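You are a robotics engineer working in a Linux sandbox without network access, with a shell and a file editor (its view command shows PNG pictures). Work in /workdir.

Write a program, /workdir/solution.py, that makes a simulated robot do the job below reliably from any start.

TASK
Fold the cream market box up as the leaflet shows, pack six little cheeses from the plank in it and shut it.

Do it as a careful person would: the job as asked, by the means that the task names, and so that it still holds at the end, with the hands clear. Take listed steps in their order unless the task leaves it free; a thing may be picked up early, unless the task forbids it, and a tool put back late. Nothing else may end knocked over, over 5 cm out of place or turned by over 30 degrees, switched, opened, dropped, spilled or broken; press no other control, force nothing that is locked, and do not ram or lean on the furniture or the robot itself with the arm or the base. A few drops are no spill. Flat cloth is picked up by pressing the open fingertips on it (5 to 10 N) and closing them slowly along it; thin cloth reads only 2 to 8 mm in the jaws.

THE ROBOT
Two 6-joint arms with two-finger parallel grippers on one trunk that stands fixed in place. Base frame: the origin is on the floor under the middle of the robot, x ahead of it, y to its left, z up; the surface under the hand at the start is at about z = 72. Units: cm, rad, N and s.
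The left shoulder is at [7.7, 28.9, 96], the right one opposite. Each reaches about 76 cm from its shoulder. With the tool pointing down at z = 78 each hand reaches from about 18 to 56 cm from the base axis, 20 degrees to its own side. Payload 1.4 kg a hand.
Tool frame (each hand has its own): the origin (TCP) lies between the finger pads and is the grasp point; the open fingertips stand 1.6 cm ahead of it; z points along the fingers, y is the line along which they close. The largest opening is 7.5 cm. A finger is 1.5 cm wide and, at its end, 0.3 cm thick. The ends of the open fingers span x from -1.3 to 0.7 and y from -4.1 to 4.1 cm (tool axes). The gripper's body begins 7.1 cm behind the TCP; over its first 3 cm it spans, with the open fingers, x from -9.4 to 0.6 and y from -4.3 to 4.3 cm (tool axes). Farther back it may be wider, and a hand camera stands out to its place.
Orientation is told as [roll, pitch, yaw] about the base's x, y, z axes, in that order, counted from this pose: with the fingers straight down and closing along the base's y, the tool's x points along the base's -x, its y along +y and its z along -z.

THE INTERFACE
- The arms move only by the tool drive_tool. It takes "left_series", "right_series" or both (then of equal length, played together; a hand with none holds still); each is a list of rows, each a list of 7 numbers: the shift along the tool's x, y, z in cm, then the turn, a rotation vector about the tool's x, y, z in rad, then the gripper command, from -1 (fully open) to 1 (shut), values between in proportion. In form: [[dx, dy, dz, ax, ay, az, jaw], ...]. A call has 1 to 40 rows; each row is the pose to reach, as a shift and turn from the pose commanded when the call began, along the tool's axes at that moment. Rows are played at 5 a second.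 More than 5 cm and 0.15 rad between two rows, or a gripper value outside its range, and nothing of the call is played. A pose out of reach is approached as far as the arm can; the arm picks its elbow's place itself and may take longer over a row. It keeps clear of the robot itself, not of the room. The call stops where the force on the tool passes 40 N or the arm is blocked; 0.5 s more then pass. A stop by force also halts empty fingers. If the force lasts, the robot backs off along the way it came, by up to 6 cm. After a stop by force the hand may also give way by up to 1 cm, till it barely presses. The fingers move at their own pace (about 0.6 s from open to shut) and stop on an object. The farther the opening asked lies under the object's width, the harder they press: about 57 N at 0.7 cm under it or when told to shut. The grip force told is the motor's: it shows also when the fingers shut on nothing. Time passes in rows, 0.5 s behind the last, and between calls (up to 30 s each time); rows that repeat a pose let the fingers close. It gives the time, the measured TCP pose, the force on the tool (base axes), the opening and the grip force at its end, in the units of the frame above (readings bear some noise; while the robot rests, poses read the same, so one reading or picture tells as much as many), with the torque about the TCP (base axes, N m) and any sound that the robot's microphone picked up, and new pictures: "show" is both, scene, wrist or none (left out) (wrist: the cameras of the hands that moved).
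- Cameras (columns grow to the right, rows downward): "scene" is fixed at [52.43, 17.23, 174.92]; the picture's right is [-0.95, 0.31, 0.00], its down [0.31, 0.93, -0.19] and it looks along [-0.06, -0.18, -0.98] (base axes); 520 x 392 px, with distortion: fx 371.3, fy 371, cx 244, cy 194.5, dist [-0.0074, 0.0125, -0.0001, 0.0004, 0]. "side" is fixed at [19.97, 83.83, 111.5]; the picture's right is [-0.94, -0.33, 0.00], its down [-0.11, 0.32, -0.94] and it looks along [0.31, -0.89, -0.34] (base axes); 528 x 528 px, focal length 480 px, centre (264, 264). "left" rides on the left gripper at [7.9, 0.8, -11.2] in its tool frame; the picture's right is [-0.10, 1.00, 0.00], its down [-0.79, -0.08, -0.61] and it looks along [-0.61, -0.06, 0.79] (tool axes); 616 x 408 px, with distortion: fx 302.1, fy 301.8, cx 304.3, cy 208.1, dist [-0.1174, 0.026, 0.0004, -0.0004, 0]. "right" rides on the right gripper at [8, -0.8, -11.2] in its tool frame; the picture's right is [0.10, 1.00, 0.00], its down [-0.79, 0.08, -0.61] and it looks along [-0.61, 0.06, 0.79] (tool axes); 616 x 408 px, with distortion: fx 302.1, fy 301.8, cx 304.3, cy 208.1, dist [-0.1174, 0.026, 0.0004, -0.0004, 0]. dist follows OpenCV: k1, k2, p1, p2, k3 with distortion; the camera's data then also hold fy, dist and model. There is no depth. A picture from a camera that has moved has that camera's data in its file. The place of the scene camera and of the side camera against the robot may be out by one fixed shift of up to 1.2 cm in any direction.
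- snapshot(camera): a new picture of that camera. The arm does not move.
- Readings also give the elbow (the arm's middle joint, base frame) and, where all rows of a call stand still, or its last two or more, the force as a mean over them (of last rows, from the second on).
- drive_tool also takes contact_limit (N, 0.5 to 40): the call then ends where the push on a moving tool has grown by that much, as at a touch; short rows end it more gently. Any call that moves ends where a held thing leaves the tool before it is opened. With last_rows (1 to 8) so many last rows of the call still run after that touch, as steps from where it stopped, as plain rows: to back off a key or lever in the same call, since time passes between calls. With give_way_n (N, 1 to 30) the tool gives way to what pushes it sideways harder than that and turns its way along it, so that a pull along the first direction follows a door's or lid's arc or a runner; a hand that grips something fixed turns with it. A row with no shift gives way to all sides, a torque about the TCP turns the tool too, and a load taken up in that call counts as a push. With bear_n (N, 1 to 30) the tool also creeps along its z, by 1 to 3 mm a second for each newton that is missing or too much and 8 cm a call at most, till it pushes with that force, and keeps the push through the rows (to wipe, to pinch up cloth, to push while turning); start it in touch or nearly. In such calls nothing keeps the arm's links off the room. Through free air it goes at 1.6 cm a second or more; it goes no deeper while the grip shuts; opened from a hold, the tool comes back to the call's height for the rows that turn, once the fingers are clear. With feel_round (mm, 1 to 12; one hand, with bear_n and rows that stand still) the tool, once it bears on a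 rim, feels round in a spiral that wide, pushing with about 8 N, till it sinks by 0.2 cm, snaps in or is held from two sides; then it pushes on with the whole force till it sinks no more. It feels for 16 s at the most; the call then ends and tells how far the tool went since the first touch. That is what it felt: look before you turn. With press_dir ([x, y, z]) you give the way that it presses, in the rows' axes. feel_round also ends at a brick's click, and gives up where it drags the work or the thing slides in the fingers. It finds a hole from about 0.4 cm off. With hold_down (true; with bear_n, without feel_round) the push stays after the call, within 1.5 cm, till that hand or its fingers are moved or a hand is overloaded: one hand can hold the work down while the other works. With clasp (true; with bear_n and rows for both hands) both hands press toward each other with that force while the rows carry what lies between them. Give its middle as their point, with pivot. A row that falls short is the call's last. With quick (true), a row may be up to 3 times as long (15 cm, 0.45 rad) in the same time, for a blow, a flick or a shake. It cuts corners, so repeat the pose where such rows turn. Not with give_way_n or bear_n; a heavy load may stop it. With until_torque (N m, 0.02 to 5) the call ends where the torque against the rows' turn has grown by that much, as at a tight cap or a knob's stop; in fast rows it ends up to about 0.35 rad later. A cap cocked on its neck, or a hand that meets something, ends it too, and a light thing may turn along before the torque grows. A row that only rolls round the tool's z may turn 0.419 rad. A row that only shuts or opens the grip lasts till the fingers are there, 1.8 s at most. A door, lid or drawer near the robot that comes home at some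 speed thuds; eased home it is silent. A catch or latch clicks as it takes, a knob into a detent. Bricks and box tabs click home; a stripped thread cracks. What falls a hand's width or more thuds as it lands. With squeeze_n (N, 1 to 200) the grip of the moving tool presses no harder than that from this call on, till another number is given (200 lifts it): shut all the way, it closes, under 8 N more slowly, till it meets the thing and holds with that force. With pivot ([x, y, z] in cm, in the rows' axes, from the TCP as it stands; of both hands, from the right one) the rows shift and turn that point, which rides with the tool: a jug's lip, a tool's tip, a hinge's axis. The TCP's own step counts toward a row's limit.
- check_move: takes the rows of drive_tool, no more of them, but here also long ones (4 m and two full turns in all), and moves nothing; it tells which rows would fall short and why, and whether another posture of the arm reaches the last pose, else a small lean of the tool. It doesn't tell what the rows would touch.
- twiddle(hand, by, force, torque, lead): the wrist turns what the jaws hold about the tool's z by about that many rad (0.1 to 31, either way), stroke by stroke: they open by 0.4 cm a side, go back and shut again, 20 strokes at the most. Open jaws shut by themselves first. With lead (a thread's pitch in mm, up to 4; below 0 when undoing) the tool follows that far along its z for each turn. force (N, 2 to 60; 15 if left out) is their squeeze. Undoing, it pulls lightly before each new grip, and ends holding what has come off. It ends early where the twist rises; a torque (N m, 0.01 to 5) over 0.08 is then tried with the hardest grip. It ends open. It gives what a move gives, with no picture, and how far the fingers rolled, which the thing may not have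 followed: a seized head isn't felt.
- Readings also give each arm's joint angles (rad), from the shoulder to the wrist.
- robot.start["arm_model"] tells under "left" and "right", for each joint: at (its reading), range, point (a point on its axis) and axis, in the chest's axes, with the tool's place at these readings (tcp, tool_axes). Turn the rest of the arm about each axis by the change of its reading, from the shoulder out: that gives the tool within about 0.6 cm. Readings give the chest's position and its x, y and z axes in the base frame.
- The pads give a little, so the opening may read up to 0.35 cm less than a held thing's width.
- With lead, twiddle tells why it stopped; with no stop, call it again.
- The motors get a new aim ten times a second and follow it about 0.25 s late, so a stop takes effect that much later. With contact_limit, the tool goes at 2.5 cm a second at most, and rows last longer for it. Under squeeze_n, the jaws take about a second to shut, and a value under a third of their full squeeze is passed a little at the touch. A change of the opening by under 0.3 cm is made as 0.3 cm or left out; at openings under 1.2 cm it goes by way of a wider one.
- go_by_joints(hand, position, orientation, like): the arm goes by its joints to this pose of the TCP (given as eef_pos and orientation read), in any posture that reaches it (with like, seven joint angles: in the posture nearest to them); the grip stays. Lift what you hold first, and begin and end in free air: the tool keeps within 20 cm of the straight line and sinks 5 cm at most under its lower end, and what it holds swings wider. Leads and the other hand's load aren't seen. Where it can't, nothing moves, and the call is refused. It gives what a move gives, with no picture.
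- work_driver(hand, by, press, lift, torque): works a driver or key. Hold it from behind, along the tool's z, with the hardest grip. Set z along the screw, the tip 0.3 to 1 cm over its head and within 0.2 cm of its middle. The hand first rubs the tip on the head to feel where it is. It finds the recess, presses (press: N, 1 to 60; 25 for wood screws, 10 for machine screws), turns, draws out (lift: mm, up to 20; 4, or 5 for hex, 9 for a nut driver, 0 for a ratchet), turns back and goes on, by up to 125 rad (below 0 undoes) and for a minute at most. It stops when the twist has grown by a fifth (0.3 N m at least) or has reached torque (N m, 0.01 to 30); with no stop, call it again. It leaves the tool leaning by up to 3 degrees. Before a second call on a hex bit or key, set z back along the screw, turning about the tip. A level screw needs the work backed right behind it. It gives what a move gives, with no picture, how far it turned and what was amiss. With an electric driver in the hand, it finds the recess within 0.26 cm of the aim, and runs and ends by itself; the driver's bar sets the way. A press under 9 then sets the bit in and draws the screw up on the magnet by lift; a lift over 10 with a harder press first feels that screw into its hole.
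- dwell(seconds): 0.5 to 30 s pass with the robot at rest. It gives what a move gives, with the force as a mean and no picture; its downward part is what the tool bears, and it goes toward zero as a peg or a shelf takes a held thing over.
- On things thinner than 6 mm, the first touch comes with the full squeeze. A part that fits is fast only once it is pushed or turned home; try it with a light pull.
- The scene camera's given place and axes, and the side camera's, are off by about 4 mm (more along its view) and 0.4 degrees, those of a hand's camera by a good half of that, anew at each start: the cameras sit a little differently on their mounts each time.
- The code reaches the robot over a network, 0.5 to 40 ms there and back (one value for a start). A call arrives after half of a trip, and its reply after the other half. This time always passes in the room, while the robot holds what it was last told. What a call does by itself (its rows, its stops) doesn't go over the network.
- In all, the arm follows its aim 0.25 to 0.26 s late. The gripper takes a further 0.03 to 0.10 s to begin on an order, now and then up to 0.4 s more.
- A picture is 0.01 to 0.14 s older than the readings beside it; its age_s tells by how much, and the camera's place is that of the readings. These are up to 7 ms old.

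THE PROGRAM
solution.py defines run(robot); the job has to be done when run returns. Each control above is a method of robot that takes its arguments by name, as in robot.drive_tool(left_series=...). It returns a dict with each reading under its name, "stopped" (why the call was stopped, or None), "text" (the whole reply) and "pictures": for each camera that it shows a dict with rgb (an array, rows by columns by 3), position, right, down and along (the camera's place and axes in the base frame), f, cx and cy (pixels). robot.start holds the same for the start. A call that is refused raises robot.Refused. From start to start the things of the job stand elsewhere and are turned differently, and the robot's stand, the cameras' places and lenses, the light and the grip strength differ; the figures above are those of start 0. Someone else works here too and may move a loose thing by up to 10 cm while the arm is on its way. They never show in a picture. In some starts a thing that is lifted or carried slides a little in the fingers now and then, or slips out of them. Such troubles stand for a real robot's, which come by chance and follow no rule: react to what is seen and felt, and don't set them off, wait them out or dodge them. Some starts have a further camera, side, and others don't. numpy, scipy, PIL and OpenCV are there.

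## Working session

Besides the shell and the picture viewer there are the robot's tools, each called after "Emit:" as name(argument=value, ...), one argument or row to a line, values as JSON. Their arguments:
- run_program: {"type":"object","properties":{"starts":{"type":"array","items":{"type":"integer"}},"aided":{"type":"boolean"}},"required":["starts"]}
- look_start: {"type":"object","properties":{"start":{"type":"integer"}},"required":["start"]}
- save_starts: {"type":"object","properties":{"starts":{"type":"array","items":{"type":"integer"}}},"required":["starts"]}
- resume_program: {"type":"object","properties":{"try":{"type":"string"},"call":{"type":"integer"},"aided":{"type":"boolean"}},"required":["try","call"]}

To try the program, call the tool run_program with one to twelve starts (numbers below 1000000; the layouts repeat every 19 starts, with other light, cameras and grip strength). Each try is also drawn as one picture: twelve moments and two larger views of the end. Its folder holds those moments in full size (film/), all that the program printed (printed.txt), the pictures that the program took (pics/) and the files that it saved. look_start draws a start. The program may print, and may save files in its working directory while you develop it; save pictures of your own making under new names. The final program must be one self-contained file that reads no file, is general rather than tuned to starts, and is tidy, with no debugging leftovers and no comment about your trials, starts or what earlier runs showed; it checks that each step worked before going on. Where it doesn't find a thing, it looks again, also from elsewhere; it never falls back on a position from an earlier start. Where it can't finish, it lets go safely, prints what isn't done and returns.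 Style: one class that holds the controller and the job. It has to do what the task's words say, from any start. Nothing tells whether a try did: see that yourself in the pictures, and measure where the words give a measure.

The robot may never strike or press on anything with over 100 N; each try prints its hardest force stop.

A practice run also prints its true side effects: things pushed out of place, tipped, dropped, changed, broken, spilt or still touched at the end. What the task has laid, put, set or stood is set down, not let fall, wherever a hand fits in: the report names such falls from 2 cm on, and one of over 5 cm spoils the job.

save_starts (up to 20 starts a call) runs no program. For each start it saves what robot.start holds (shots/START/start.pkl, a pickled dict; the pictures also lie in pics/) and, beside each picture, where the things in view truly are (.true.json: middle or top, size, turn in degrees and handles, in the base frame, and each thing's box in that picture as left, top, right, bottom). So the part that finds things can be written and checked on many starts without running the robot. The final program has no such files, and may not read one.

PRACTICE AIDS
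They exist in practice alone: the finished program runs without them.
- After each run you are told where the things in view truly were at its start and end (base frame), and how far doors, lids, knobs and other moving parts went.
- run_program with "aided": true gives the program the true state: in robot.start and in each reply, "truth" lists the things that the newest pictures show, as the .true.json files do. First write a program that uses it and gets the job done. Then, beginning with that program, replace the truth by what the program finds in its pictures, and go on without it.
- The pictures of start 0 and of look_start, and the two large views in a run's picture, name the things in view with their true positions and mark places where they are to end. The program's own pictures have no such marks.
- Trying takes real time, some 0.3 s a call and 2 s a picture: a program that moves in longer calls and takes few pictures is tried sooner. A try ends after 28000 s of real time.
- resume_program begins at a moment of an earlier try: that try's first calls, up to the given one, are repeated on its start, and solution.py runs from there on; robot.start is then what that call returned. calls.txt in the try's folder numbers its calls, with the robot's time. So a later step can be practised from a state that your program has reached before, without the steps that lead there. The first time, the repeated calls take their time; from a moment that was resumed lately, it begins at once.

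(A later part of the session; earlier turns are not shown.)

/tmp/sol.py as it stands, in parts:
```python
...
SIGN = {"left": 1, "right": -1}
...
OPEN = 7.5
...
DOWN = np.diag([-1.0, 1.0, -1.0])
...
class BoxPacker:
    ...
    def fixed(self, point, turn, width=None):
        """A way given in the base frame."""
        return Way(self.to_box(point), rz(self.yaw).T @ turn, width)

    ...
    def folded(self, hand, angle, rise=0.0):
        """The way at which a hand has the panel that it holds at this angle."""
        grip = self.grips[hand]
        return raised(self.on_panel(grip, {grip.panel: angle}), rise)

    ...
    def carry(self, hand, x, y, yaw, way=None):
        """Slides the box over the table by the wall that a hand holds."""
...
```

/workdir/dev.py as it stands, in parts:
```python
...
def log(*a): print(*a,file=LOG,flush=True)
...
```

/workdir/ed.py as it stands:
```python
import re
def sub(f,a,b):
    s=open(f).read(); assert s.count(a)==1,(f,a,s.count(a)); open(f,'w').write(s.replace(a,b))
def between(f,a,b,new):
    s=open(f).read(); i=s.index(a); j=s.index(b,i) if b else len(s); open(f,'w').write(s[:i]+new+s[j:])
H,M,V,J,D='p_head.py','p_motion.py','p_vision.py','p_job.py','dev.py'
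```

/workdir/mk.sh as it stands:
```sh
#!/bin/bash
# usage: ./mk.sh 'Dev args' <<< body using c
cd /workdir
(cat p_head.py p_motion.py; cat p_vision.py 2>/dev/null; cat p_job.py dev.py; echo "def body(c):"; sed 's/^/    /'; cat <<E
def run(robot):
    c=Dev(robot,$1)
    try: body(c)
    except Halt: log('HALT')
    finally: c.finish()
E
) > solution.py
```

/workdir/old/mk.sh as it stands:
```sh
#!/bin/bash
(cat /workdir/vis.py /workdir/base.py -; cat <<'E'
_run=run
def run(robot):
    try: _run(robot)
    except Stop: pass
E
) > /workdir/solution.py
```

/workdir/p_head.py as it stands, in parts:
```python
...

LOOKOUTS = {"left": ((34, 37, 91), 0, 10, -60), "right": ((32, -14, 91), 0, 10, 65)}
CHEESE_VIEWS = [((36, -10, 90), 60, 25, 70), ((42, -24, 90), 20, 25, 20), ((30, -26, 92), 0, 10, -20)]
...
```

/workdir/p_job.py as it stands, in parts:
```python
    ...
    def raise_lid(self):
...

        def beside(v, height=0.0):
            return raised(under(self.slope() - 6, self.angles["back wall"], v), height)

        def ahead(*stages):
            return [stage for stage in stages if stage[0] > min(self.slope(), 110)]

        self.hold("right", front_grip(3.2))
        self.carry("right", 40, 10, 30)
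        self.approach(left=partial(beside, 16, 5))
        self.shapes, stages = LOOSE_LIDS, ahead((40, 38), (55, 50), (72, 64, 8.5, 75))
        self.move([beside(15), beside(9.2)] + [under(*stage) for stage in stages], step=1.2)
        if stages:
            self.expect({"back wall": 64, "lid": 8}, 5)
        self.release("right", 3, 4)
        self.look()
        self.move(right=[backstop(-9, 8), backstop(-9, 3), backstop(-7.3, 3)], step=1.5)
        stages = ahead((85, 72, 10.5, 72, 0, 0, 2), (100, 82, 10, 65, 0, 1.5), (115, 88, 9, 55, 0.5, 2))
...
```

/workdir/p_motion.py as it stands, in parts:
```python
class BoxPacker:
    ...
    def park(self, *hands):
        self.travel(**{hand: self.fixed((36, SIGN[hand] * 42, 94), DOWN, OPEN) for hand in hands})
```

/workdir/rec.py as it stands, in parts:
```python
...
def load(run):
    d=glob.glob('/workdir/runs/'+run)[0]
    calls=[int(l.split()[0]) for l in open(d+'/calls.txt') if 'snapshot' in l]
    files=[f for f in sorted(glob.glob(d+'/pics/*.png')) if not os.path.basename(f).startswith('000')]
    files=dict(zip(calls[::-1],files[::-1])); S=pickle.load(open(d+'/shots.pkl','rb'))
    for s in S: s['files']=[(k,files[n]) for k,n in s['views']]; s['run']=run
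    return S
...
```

```bash
cd /workdir && ls runs/083_start130/pics | grep -E "^2[4-9]" | grep png | head -20 | tr '\n' ' '; python3 - <<'E'
import pickle
S=pickle.load(open('/workdir/runs/083_start130/state.pkl','rb'))
import numpy as np
np.set_printoptions(precision=2,suppress=True)
for c in (236,237,250,252):
    r=S[c]['reply']; print(c,r['text'][:900].replace('\n',' | '))
S=pickle.load(open('/workdir/runs/083_start167/state.pkl','rb'))
for c in S:
    r=S[c]['reply']
    if S[c]['title']=='fold the flap' and c>230: print(c,r['left_eef_pos'],r['left_joint angles'],r['chest position'])
E
```

```text
240_left.png 242_scene.png 243_left.png 254_scene.png 255_left.png 257_scene.png 269_scene.png 270_left.png 273_scene.png 275_scene.png 276_right.png 285_scene.png 287_right.png 289_right.png 295_scene.png 296_right.png 236 time_s: 525.1 | left_eef_pos: [60.66, 23.71, 76.81] | left_orientation: [0.173, -0.7, -1.047] | left_force: [-2.6, 0.1, 0.7] | left_wrist_torque: [0.05, 0.06, 0.0] | left_grip_width: 0.19 | left_finger_force: 59.8 | left_joint angles: [0.031, 0.932, 0.0, 1.435, 0.208, 1.105, -0.815] | left_elbow: [29.2, 29.3, 111.71] | right_eef_pos: [36.54, -42.37, 95.74] | right_orientation: [-0.021, -0.021, -0.019] | right_force: [0.5, -0.2, -0.4] | right_wrist_torque: [-0.01, -0.01, -0.05] | right_grip_width: 7.5 | right_finger_force: 0.0 | right_joint angles: [-0.337, 0.358, 0.0, 1.489, 1.269, 1.585, -0.316] | right_elbow: [16.61, -33.71, 120.68] | left joints allow a turn about the tool's z of: [1.222, -2.967] | chest position: [0.0, -0.0, 96.0] | chest axes: [[1.0, 0.0, 0.0], [0.0, 1.0, 0.0], [0.0, 0.0, 1.0]]
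237 time_s: 529.3 | left_eef_pos: [62.85, 5.73, 78.63] | left_orientation: [0.272, -0.694, -1.719] | left_force: [2.0, -1.4, 0.2] | left_wrist_torque: [-0.07, 0.01, 0.06] | left_grip_width: 0.19 | left_finger_force: 60.1 | left_joint angles: [0.305, 1.33, 0.0, 0.557, 0.801, 0.967, -1.173] | left_elbow: [32.4, 21.73, 102.3] | right_eef_pos: [36.54, -42.37, 95.75] | right_orientation: [-0.021, -0.021, -0.019] | right_force: [0.0, 0.1, -0.8] | right_wrist_torque: [-0.05, -0.04, -0.01] | right_grip_width: 7.5 | right_finger_force: 0.0 | right_joint angles: [-0.337, 0.358, 0.0, 1.489, 1.269, 1.585, -0.316] | right_elbow: [16.61, -33.71, 120.68] | left joints allow a turn about the tool's z of: [0.873, 0.0] | chest position: [0.0, -0.0, 96.0] | chest axes: [[1.0, 0.0, 0.0], [0.0, 1.0, 0.0], [0.0, 0.0, 1.0]]
250 time_s: 548.9 | left_eef_pos: [37.41, 41.91, 95.64] | left_orientation: [0.003, -0.049, -0.094] | left_force: [0.3, -0.3, -0.7] | left_wrist_torque: [-0.03, -0.01, 0.01] | left_grip_width: 7.5 | left_finger_force: 0.0 | left_joint angles: [-0.318, 0.358, 0.0, 1.489, 1.248, 1.555, -0.412] | left_elbow: [16.7, 33.5, 120.71] | right_eef_pos: [32.82, 1.9, 77.07] | right_orientation: [-0.054, -0.572, 1.689] | right_force: [1.4, 0.7, 0.7] | right_wrist_torque: [-0.12, 0.01, 0.02] | right_grip_width: 0.88 | right_finger_force: 43.1 | right_joint angles: [0.785, 0.588, 0.0, 2.007, 0.124, 1.169, -0.801] | right_elbow: [17.8, -18.22, 118.0] | right joints allow a turn about the tool's z of: [2.967, -1.222] | chest position: [0.0, -0.0, 96.0] | chest axes: [[1.0, 0.0, 0.0], [0.0, 1.0, 0.0], [0.0, 0.0, 1.0]]
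252 time_s: 551.1 | left_eef_pos: [37.41, 41.9, 95.64] | left_orientation: [0.005, -0.051, -0.094] | left_force: [0.1, 0.0, 0.7] | left_wrist_torque: [0.0, -0.01, 0.0] | left_grip_width: 7.5 | left_finger_force: 0.1 | left_joint angles: [-0.318, 0.358, 0.0, 1.489, 1.248, 1.555, -0.412] | left_elbow: [16.7, 33.5, 120.71] | right_eef_pos: [29.95, 3.4, 77.1] | right_orientation: [-0.093, -0.581, 1.68] | right_force: [1.6, -1.7, 4.7] | right_wrist_torque: [-0.38, 0.09, 0.04] | right_grip_width: 0.88 | right_finger_force: 43.1 | right_joint angles: [0.88, 0.546, 0.0, 2.1, 0.005, 1.236, -0.689] | right_elbow: [15.99, -17.91, 118.6] | right joints allow a turn about the tool's z of: [2.793, -1.396] | chest position: [0.0, -0.0, 96.0] | chest axes: [[1.0, 0.0, 0.0001], [0.0, 1.0, 0.0], [-0.0001, 0.0, 1.0]]
231 [54.53, 31.61, 75.58] [0.122, 0.78, 0.0, 2.063, -0.562, 1.904, -0.525] [0.02, -0.0, 95.99]
232 [55.05, 33.6, 76.25] [-0.122, 0.738, 0.0, 1.866, -0.134, 1.337, -0.344] [0.02, -0.0, 95.99]
233 [59.81, 24.82, 76.42] [0.005, 0.929, 0.0, 1.452, 0.213, 1.1, -0.723] [0.02, -0.0, 95.99]
234 [61.1, 7.95, 76.35] [0.276, 1.344, 0.0, 0.59, 0.85, 0.965, -1.087] [0.02, -0.0, 95.99]
235 [58.14, 7.73, 83.13] [0.346, 0.761, 0.0, 1.573, 0.084, 1.143, -1.107] [0.02, -0.0, 95.99]
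236 [56.05, 10.33, 86.57] [0.307, 0.602, 0.0, 1.693, 0.134, 1.122, -1.148] [0.02, -0.0, 95.99]
237 [56.05, 10.33, 86.57] [0.307, 0.602, 0.0, 1.693, 0.134, 1.122, -1.148] [0.02, -0.0, 95.99]
```

```bash
cd /workdir && python3 - <<'E'
import pickle,glob
import numpy as np
np.set_printoptions(precision=2,suppress=True)
for d in sorted(glob.glob('runs/083_*')+glob.glob('runs/074_start[26]*')):
    S=pickle.load(open(d+'/state.pkl','rb'))
    cs=[c for c in S if S[c]['title']=='fold the flap']
    L=[l for l in open(d+'/log.txt') if ' carry+5 l' in l and int(l.split()[0]) in cs]
    c=int(L[-1].split()[0]); s=S[c]; r=s['reply']
    print(d[5:],c,'cmd',s['commands']['left'][0],'read',np.array(r['left_eef_pos']),np.array(r['left_joint angles'])[[0,1,3,4,5,6]],'off',np.degrees(s['offsets']['left']).round(1),r['text'].split('allow')[1].split('\n')[0][-18:], 'dt %.1f'%(r['time_s']-S[c-1]['reply']['time_s']))
print(s['arms']['left']['range'])
E
```

```text
074_start2 234 cmd [61.25  5.58 76.38] read [62.84  5.17 78.92] [ 0.32  1.33  0.55  0.8   0.99 -1.13] off [-1.5  0.5 -0.5  3.9 -1.2  1.9] z of: [0.873, 0.0] dt 4.3
074_start21 234 cmd [61.29  5.65 76.44] read [62.25  5.54 78.04] [ 0.32  1.32  0.59  0.79  0.99 -1.13] off [-1.4  0.5 -0.3  3.7 -1.1  2.1] f: [0.873, -0.175] dt 4.2
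074_start6 234 cmd [60.13  7.73 75.74] read [60.47  7.83 76.11] [ 0.27  1.37  0.55  0.89  0.94 -1.02] off [ 1.1 -0.4  0.3  0.2  1.8 -4.2] f: [0.873, -0.175] dt 4.3
083_start104 234 cmd [61.06  3.85 77.14] read [62.84  3.68 79.92] [ 0.33  1.29  0.6   0.73  0.95 -1.1 ] off [-2.4  1.2 -1.3  6.   1.2  0.1] f: [0.873, -0.175] dt 4.2
083_start111 234 cmd [61.32  6.12 76.11] read [62.11  6.24 77.24] [ 0.3   1.34  0.57  0.81  0.96 -1.18] off [-0.5 -0.4  0.5  2.7  0.8  4.6] f: [0.873, -0.175] dt 4.4
083_start129 234 cmd [60.82  7.64 75.92] read [60.93  7.87 76.18] [ 0.28  1.36  0.56  0.87  0.96 -1.09] off [ 0.9  0.  -0.2  1.4  0.8 -0.7] f: [0.873, -0.175] dt 4.2
083_start130 237 cmd [61.32  6.15 76.03] read [62.85  5.73 78.63] [ 0.3   1.33  0.56  0.8   0.97 -1.17] off [-0.5 -0.5  0.7  2.6  0.8  4.8] z of: [0.873, 0.0] dt 4.2
083_start142 234 cmd [61.16  4.04 77.02] read [63.27  3.88 80.34] [ 0.32  1.31  0.56  0.74  0.94 -1.1 ] off [-2.2  1.1 -1.3  6.1  1.5  0.3] z of: [0.873, 0.0] dt 4.1
083_start148 236 cmd [60.84  7.64 76.  ] read [61.33  7.78 76.44] [ 0.28  1.36  0.56  0.85  0.97 -1.08] off [ 0.9  0.1 -0.2  1.5  0.8 -1. ] f: [0.873, -0.175] dt 4.1
083_start149 234 cmd [61.29  5.97 76.12] read [62.48  5.84 77.91] [ 0.3   1.34  0.56  0.81  0.96 -1.18] off [-0.7 -0.3  0.4  2.9  0.8  4.4] z of: [0.873, 0.0] dt 4.4
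083_start167 234 cmd [60.84  7.57 75.94] read [61.1   7.95 76.35] [ 0.28  1.34  0.59  0.85  0.96 -1.09] off [ 0.8  0.1 -0.4  1.7  0.8 -0.9] f: [0.873, -0.175] dt 4.2
[[-2.58  3.02]
 [-1.54  2.06]
 [ 0.03  3.05]
 [-1.54  1.54]
 [ 0.03  3.11]
 [-2.06  2.06]]
```

View /workdir/runs/083_start130/pics/254_scene.png

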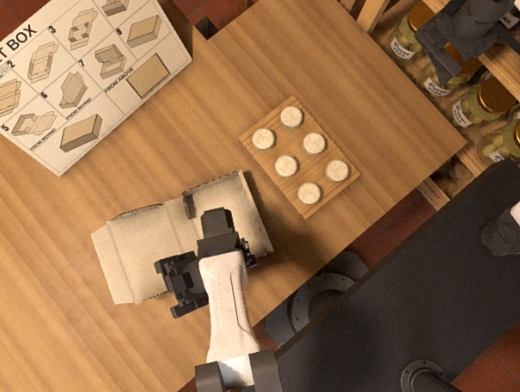

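```bash
cd /workdir && ls runs/082_start111/pics | grep -E "^2(7|8|9).*png" | tr '\n' ' '; python3 - <<'E'
import cv2,glob,numpy as np
def row(d,lo,hi):
    fs=[f for f in sorted(glob.glob('runs/%s/pics/*_right.png'%d)) if lo<=int(f.split('/')[-1][:3])<=hi][:3]
    ims=[cv2.putText(cv2.imread(f),f[5:],(4,14),0,.5,(0,255,255),1) for f in fs]
    return np.hstack(ims+[ims[0]*0]*(3-len(ims)))
cv2.imwrite('tmp/o.png',np.vstack([row('082_start111',270,284),row('083_start111',270,284)]))
E
sed -n 243,262p runs/082_start111/calls.txt | tr '\n' ';'; echo;  sed -n 243,262p runs/083_start111/calls.txt | tr '\n' ';'
```

```text
271_right.png 273_right.png 279_scene.png 280_right.png 284_scene.png 288_scene.png 292_scene.png 294_right.png 296_right.png 243 535.6 s snapshot;244 536.6 s drive_tool;245 536.6 s snapshot;246 538.1 s drive_tool;247 540.5 s drive_tool;248 542.0 s drive_tool;249 543.5 s drive_tool;250 545.6 s drive_tool;251 545.6 s snapshot;252 545.6 s snapshot;253 548.1 s drive_tool;254 551.4 s drive_tool;255 555.1 s drive_tool;256 555.1 s snapshot;257 560.7 s drive_tool;258 566.4 s drive_tool;259 570.4 s drive_tool;260 570.4 s snapshot;261 575.8 s drive_tool;262 581.3 s drive_tool;
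243 537.0 s snapshot;244 537.8 s drive_tool;245 537.8 s snapshot;246 539.4 s drive_tool;247 542.2 s drive_tool;248 543.7 s drive_tool;249 545.2 s drive_tool;250 547.4 s drive_tool;251 547.5 s snapshot;252 547.5 s snapshot;253 549.9 s drive_tool;254 553.4 s drive_tool;255 557.2 s drive_tool;256 557.2 s snapshot;257 560.5 s drive_tool;258 560.5 s snapshot;259 561.2 s drive_tool;260 561.2 s snapshot;261 562.8 s drive_tool;262 565.1 s drive_tool;
```

View /workdir/tmp/o.png

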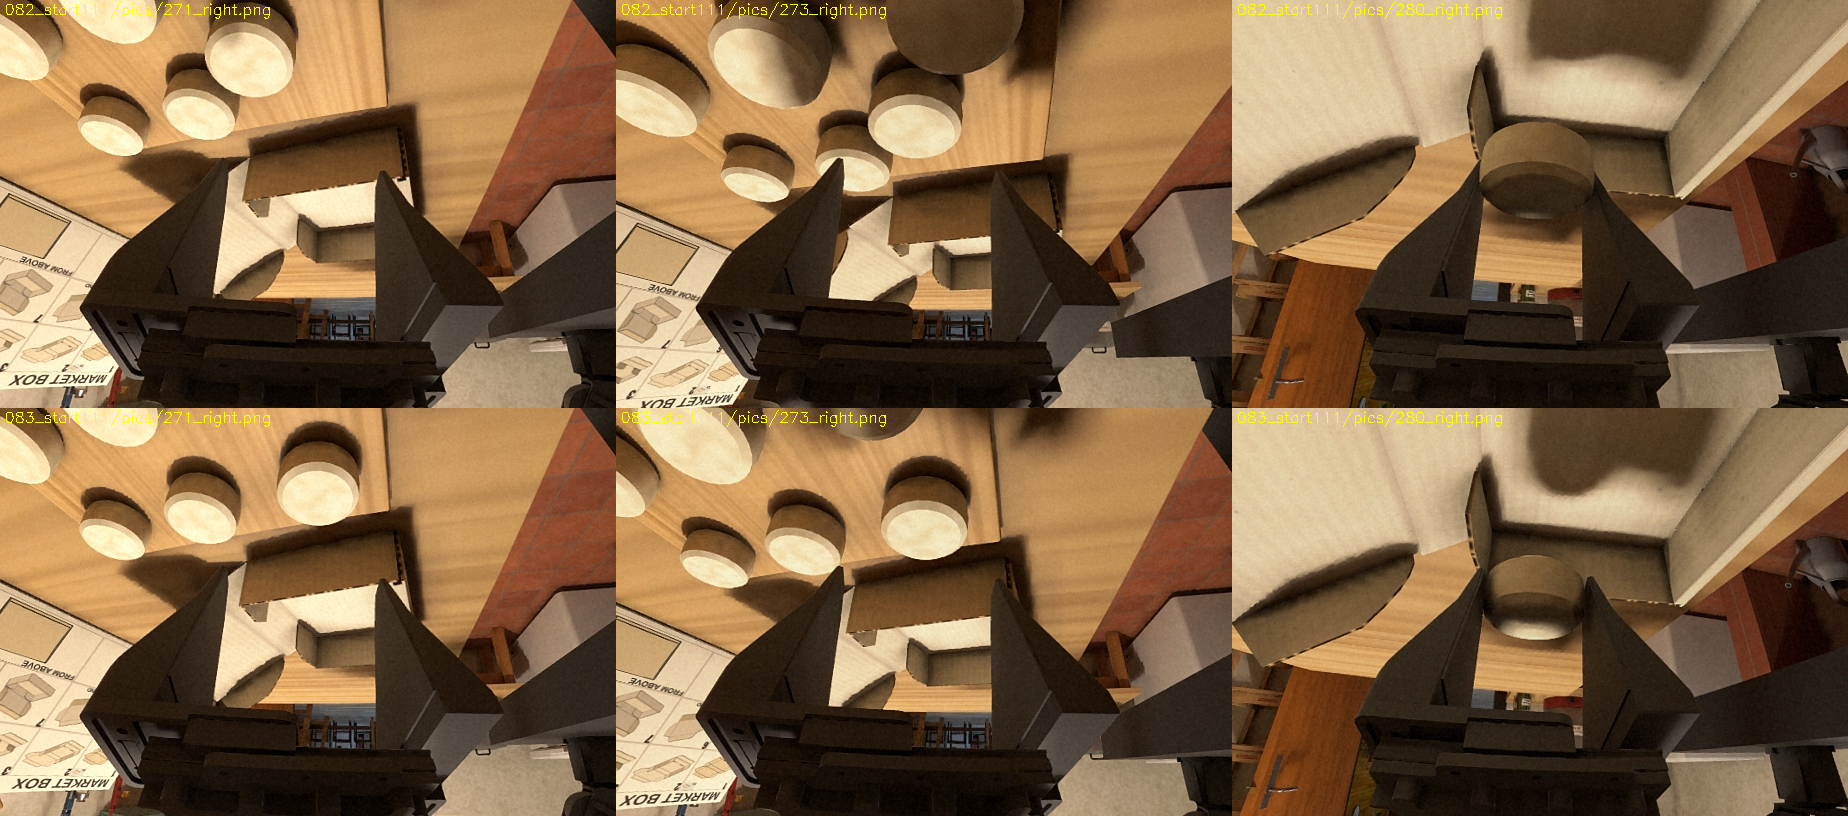

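```bash
cd /workdir && grep -E "left the tool" runs/*/log.txt | grep -vE "roll_front|runs/07[5-9]|runs/080" | sed -E 's/runs\///; s/\/log.txt//; s/ F\([^)]*\)//; s/the held thing left.*//; s/B\(.*!!/ /' | cut -c1-170 | tail -40
```

```text
036_start0:105  r(-6.0 -2.8 0.6) d(-0.7 0.2 -0.3) B(0.1 -0.0)+0/0 LS=90 IW=73 FW=87 WT=66 LBE=79 LFE=89 RS=87 RBE=83 stopped in row 4 (right hand): 
036_start0:107  r(-6.7 -2.8 0.4) d(-0.5 0.2 -0.5) w2.05 B(0.3 -0.1)+1/0 LS=90 IW=88 FW=89 WT=80 LBE=79 LFE=90 RS=88 stopped in row 2 (right hand): 
044_start0:133 f l(7.1 6.4 13.8) d(-0.1 -0.6 -0.2) w1.63 B(-1.0 -1.0)+1/2 LLW=149 RLW=2 L=13 BW=71 stopped in row 3 (left hand): 
044_start0:136 h l(7.2 6.8 13.8) d(-0.3 -0.2 -0.2) B(-1.1 -1.1)+2/3 LLW=157 RLW=2 L=13 BW=70 stopped in row 3 (left hand): 
055_start0:165  r(-1.7 -7.9 11.7) d(-5.6 -15.0 0.7) w1.98 B(0.0 0.0)+0/0 LLW=90 BW=28 stopped in row 6 (right hand): 
055_start0:172 lift r(-7.2 -33.1 10.4) d(-0.1 0.3 -1.6) w3.08 B(0.1 0.1)+0/0 LLW=90 LF=57 L=4 RLW=90 stopped in row 7 (right hand): 
062_start0:156 lift r(0.8 -26.5 11.0) d(-0.1 0.1 -1.0) w2.13 B(0.0 0.0)+0/0 RLW=92 stopped in row 8 (right hand): 
074_start14:324 put_cheese+8 r(1.9 -20.2 7.2) d(4.8 -4.2 -0.3) w2.23  stopped in row 7 (right hand): 
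074_start14:FAILED pack the cheeses stopped in row 7 (right hand): 
074_start15:248 take_cheese+15 r(-3.3 -18.0 7.3) d(-0.1 0 -0.2) w3.56  stopped in row 5 (right hand): 
074_start40:330 take_cheese+15 r(12.1 -28.2 7.1) d(-0.2 -0.1 -0.4) w2.06  stopped in row 5 (right hand): 
074_start7:323 take_cheese+15 r(13.1 -30.0 7.3) d(-0.1 0.2 -0.2) w1.92  stopped in row 5 (right hand): 
```

```bash
cd /workdir && python3 - <<'E'
import json,glob,collections
rows=collections.defaultdict(dict)
for f in glob.glob('shots/*/**/*.true.json',recursive=True):
    s=int(f.split('/')[1]); j=json.load(open(f))
    for x in (j['things'] if isinstance(j,dict) else j):
        if not x['name'].startswith(('cream','little','plank')):
            c=x.get('centre') or x.get('top')
            rows[s%19][(x['name'],tuple(round(v) for v in c))]=x.get('size')
for s in sorted(rows): print(s,[(k[0],k[1]) for k in sorted(rows[s],key=lambda k:abs(k[1][1]))][:4])
E
cat clear.py | head -40
```

```text
# sphere model of the robot's self-collision guard (planning aid only)
NAMES='tip flank rail cam cyl motor wrist fore'.split()
def spheres(c,h,q,w=7.5,mo=3.):
    p,R,P,A=c.forward(h,q); s=1 if h=='left' else -1
    T=[((0,w/2,.5),0),((0,-w/2,.5),0),((-7.5,3.5,-8),1),((-7.5,-3.5,-8),1),((-3,0,-4),0),((-1,4,-9),2),((-1,-4,-9),2),((8.5,.8*s,-11.7),3),((4,.4*s,-13.5),3),((-4.5,0,-12),4),((-4.5,0,-17),4)]
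    X=[p+R@np.array(t) for t,_ in T]+[P[4],P[4]-mo*A[4],P[3]]+[P[3]+(P[2]-P[3])*f for f in(.2,.4,.6,.8)]
    return np.array(X),np.array([k for _,k in T]+[5,5,6,7,7,7,7])
def body_gap(X,k):
    r=np.array([0,0,-1,0,.1,1.7,3.1,2.8])
    dx=np.maximum(X[:,0]-20.8,0); dz=np.maximum(np.maximum(80.5-X[:,2],X[:,2]-90.3),0)
    d=np.where((dx>0)|(dz>0),np.hypot(dx,dz),X[:,0]-20.8)-r[k]
    return d.min(),k[d.argmin()]
RAD=np.array([1.8,1.9,1,1.3,2.6,3.7,5,4.3])
def arm_gap(X,k,Y,l,par=None):
    par=RAD if par is None else par
    d=np.linalg.norm(X[:,None]-Y[None],axis=2)-par[k][:,None]-par[l][None]; i,j=np.unravel_index(d.argmin(),d.shape)
    return d[i,j],k[i],l[j]
```

```bash
cd /workdir && python3 - <<'E'
import json,cv2,numpy as np,glob
xs=np.arange(10,95,0.4)[::-1]; ys=np.arange(-70,70,0.4)[::-1]
P=np.stack([*np.meshgrid(xs,ys,indexing='ij'),np.full((len(xs),len(ys)),72.)],-1)
def proj(j,P):
    R=np.array([j['right'],j['down'],j['along']]); L=(P-np.array(j['position']))@R.T
    f=L[...,:2]/np.maximum(L[...,2:],.5); r=(f**2).sum(-1,keepdims=True); d=j.get('dist',[0,0])
    return f*(1+d[0]*r+d[1]*r*r)*j['f']+[j['cx'],j['cy']]
ims={}
for d in glob.glob('runs/08[12]_start*'):
    s=int(d.split('start')[1]); f=d+'/pics/002_scene.json'
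    j=json.load(open(f)); im=cv2.remap(cv2.imread(f.replace('.json','.png')),proj(j,P).astype(np.float32),None,cv2.INTER_LINEAR)
    cv2.putText(im,'L%d'%(s%19),(2,14),0,.5,(0,255,255),1)
    for x in(25,75): cv2.line(im,(0,int((95-x)/.4)),(400,int((95-x)/.4)),(255,255,0),1)
    for y in(50,-50): cv2.line(im,(int((70-y)/.4),0),(int((70-y)/.4),400),(255,255,0),1)
    ims[s%19]=im
L=[ims[k] for k in sorted(ims)]+[ims[0]*0]
cv2.imwrite('tmp/o.png',np.vstack([np.hstack(L[i:i+5]) for i in range(0,20,5)]))
E
```

```text
(no output)
```

View /workdir/tmp/o.png

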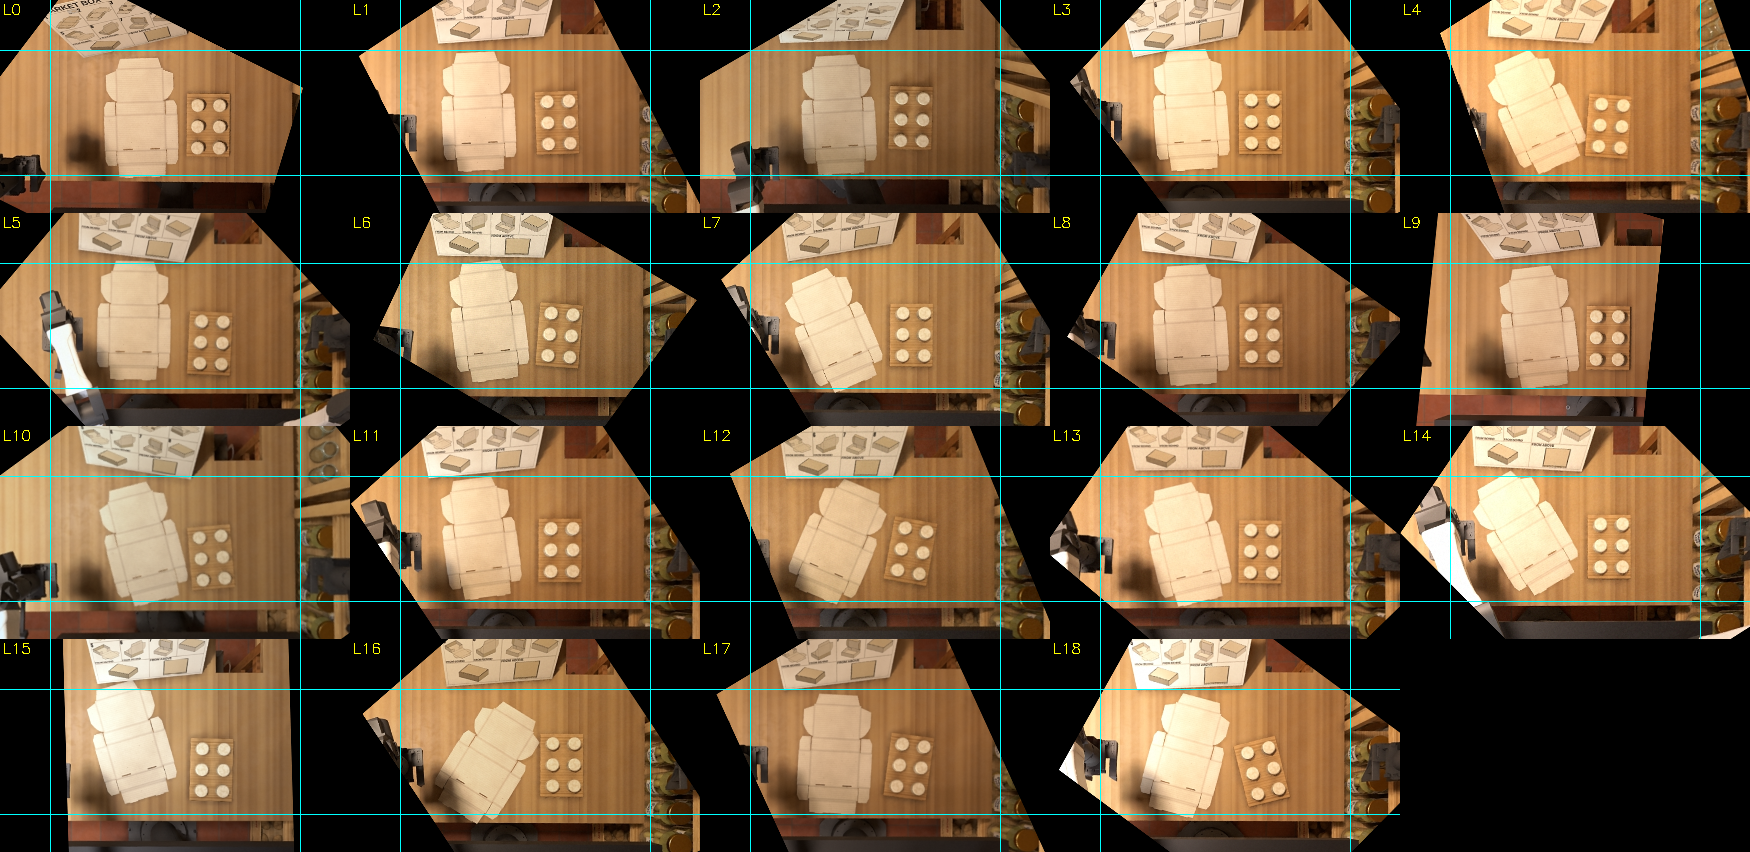

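```bash
cd /workdir && grep -n -A3 "== shut" runs/083_start149/log.txt | cut -c1-150; python3 - <<'E'
exec(open('ed.py').read())
sub(M,'''self.fixed((36, SIGN[hand] * 42, 94), DOWN, OPEN)''','''self.fixed(PARKS[hand], DOWN, OPEN)''')
sub(H,'''LOOKOUTS = {''','''PARKS = {"left": (36, 42, 94), "right": (36, -36, 94)}
LOOKOUTS = {''')
sub(J,'''        self.carry("right", 40, 10, 30)
''','''        self.carry("right", 40, 11.5, 30, self.folded("right", 95))
''')
E
./mk.sh 'tries=4' <<< "c.run()"; cat dry.py | head -30; for s in 0 2 9; do python3 dry.py $s 2>&1 | tail -12; done
```

```text
297:== shut the lid t=689
298-344 approach+3 r(-6.5 -5.2 10.2) d(-0.2 -0.2 0) F(-1 -1 0) B(1.2 -0.2)-1  
299-346   look approach+4 0.91/537 moved(0 0 0.2) B(1.2 -0.2)-1 WT=82+4 
300-347 take+7 r(-6.5 -5.1 3.4) d(0.2 -0.1 0.2) F(0 0 0) B(1.2 -0.2)-1  
"""dry run of solution.py on ideal arms: catches crashes and rows out of reach"""
import sys,pickle,json,runpy,os,numpy as np
sys.path.insert(0,'/workdir')
from kin import *
n=int(sys.argv[1]) if len(sys.argv)>1 else 0
LIM=float(sys.argv[2]) if len(sys.argv)>2 else 3
exec(open('/workdir/clear.py').read())
def where():
    import traceback
    f=[x for x in traceback.extract_stack() if x.filename.endswith('solution.py') and x.name not in('move','call','act','run','body','job','attempt','tried','go')]
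    return '/'.join(x.name for x in f)+':%d'%f[-1].lineno
OUT={}
def say(key,worst,*a):
    if key not in OUT or worst<OUT[key][0]: OUT[key]=(worst,' '.join(map(str,a)))
class K:
    def forward(s,h,q): return ARM[h].fk(q,True)
class Robot:
    class Refused(Exception): pass
    def __init__(s):
        s.start=pickle.load(open(f'/workdir/shots/{n}/start.pkl','rb')); s.start['truth']=json.load(open(f'/workdir/shots/{n}/pics/000_scene.true.json'))['things']
        s.start['mock']=1; s.d=dict(s.start); s.k=0; s.sync(); s.d['truth']=None
    def sync(s):
        s.P={h:(np.array(s.d[h+'_eef_pos']),rpy(*s.d[h+'_orientation'])) for h in ARM}; s.q={h:np.array(s.d[h+'_joint angles'])[[0,1,3,4,5,6]] for h in ARM}
    def drive_tool(s,**k):
        s.sq=k.get('squeeze_n',getattr(s,'sq',0)); s.k+=1; s.d=dict(s.d); tr={h:[(s.q[h],s.d[h+'_grip_width'])] for h in ARM}
        for h in ARM:
            rows=k.get(h+'_series')
            if not rows: continue
            assert len(rows)<=40; p0,Q=s.P[h]; bad=0; prev=np.zeros(7); near=99
            for i,r in enumerate(rows):
roll_front/lock_tabs:1122 166 arms 2.1 flank-flank @4;
fold_lid_part/approach:847 197 left joint 1.3 j4 @14;
fold_lid_part:1169 214 left table 1.1 cam @4;
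fold_lid_part/pinch:856 201 left joint 2.0 j4 @1;
fold_lid_part:1171 202 left joint 2.3 j4 @1;
fold_lid_part:1172 217 left table 1.0 rail @22;
fold_lid_part:1175 219 left table 2.1 rail @1;
shut/raise_lid/hold/take:874 335 right 2.2 flank @3;
shut/raise_lid/hold/take/pinch:856 336 right 2.5 flank @1;
shut:1324 359 arms 0.2 tip-tip @9;
shut:1325 360 arms -0.1 tip-tip @1;
shut:1326 361 arms 1.7 tip-tip @1;
roll_front/lock_tabs:1122 166 arms 2.1 flank-flank @4;
fold_lid_part/approach:847 197 left joint 1.3 j4 @14;
fold_lid_part:1169 214 left table 1.1 cam @4;
fold_lid_part/pinch:856 201 left joint 2.0 j4 @1;
fold_lid_part:1171 202 left joint 2.3 j4 @1;
fold_lid_part:1172 217 left table 1.0 rail @22;
fold_lid_part:1175 219 left table 2.1 rail @1;
shut/raise_lid/hold/take:874 335 right 2.2 flank @3;
shut/raise_lid/hold/take/pinch:856 336 right 2.5 flank @1;
shut:1324 359 arms 0.2 tip-tip @9;
shut:1325 360 arms -0.1 tip-tip @1;
shut:1326 361 arms 1.7 tip-tip @1;
roll_front/lock_tabs:1122 166 arms 2.1 flank-flank @4;
fold_lid_part/approach:847 197 left joint 1.3 j4 @14;
fold_lid_part:1169 214 left table 1.1 cam @4;
fold_lid_part/pinch:856 201 left joint 2.0 j4 @1;
fold_lid_part:1171 202 left joint 2.3 j4 @1;
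fold_lid_part:1172 217 left table 1.0 rail @22;
fold_lid_part:1175 219 left table 2.1 rail @1;
shut/raise_lid/hold/take:874 335 right 2.2 flank @3;
shut/raise_lid/hold/take/pinch:856 336 right 2.5 flank @1;
shut:1324 359 arms 0.2 tip-tip @9;
shut:1325 360 arms -0.1 tip-tip @1;
shut:1326 361 arms 1.7 tip-tip @1;
```

```bash
cd /workdir && ls && cat fin.sh && cat mk.sh && diff <(cat old/v81/p_job.py) p_job.py; diff old/v81/p_head.py p_head.py; diff old/v81/p_motion.py p_motion.py; diff old/v81/p_vision.py p_vision.py
```

```text
__pycache__
cam.py
clear.py
crop.py
dev.py
dry.py
ed.py
fin.sh
kin.py
lg
lib.py
mk.sh
old
p_head.py
p_job.py
p_motion.py
p_vision.py
pics
rec.py
replay.py
runs
shots
solution.py
start0
tile.py
tmp
vis.py
#!/bin/bash
cd /workdir
(cat p_head.py; echo; cat p_motion.py; echo; grep -v "self.debug" p_vision.py | sed 's/ pixels=pixels, normals=normals,$//'; echo; cat p_job.py; printf '\n\ndef run(robot):\n    BoxPacker(robot).run()\n') | cat -s > /tmp/sol.py
python3 - <<'P'
import re
t=open('/tmp/sol.py').read()
lines=t.split('\n'); out=[]
for i,l in enumerate(lines):
    if l.startswith(('def ','class ')) or (l and not l[0].isspace() and i>1 and lines[i-1]=='' and lines[i-2].startswith('    ') and re.search(r'^(def|class) ', next(x for x in reversed(lines[:i]) if x and not x[0].isspace()))):
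        while out and out[-1]=='': out.pop()
        out+=['','']
    out.append(l)
open('/workdir/solution.py','w').write('\n'.join(out).rstrip('\n')+'\n')
P
#!/bin/bash
# usage: ./mk.sh 'Dev args' <<< body using c
cd /workdir
(cat p_head.py p_motion.py; cat p_vision.py 2>/dev/null; cat p_job.py dev.py; echo "def body(c):"; sed 's/^/    /'; cat <<E
def run(robot):
    c=Dev(robot,$1)
    try: body(c)
    except Halt: log('HALT')
    finally: c.finish()
E
) > solution.py
463c463
<         self.carry("right", 40, 10, 30)
---
>         self.carry("right", 40, 11.5, 30, self.folded("right", 95))
110a111
> PARKS = {"left": (36, 42, 94), "right": (36, -36, 94)}
207c207
<         self.travel(**{hand: self.fixed((36, SIGN[hand] * 42, 94), DOWN, OPEN) for hand in hands})
---
>         self.travel(**{hand: self.fixed(PARKS[hand], DOWN, OPEN) for hand in hands})
```

```bash
cd /workdir && ./fin.sh && python3 -c "import ast;ast.parse(open('solution.py').read())" && diff old/final_081.py solution.py; wc solution.py; grep -n "open(\|pickle\|imwrite\|truth" solution.py
```

```text
110a111
> PARKS = {"left": (36, 42, 94), "right": (36, -36, 94)}
551c552
<         self.travel(**{hand: self.fixed((36, SIGN[hand] * 42, 94), DOWN, OPEN) for hand in hands})
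---
>         self.travel(**{hand: self.fixed(PARKS[hand], DOWN, OPEN) for hand in hands})
1291c1292
<         self.carry("right", 40, 10, 30)
---
>         self.carry("right", 40, 11.5, 30, self.folded("right", 95))
 1418  8362 71622 solution.py
```

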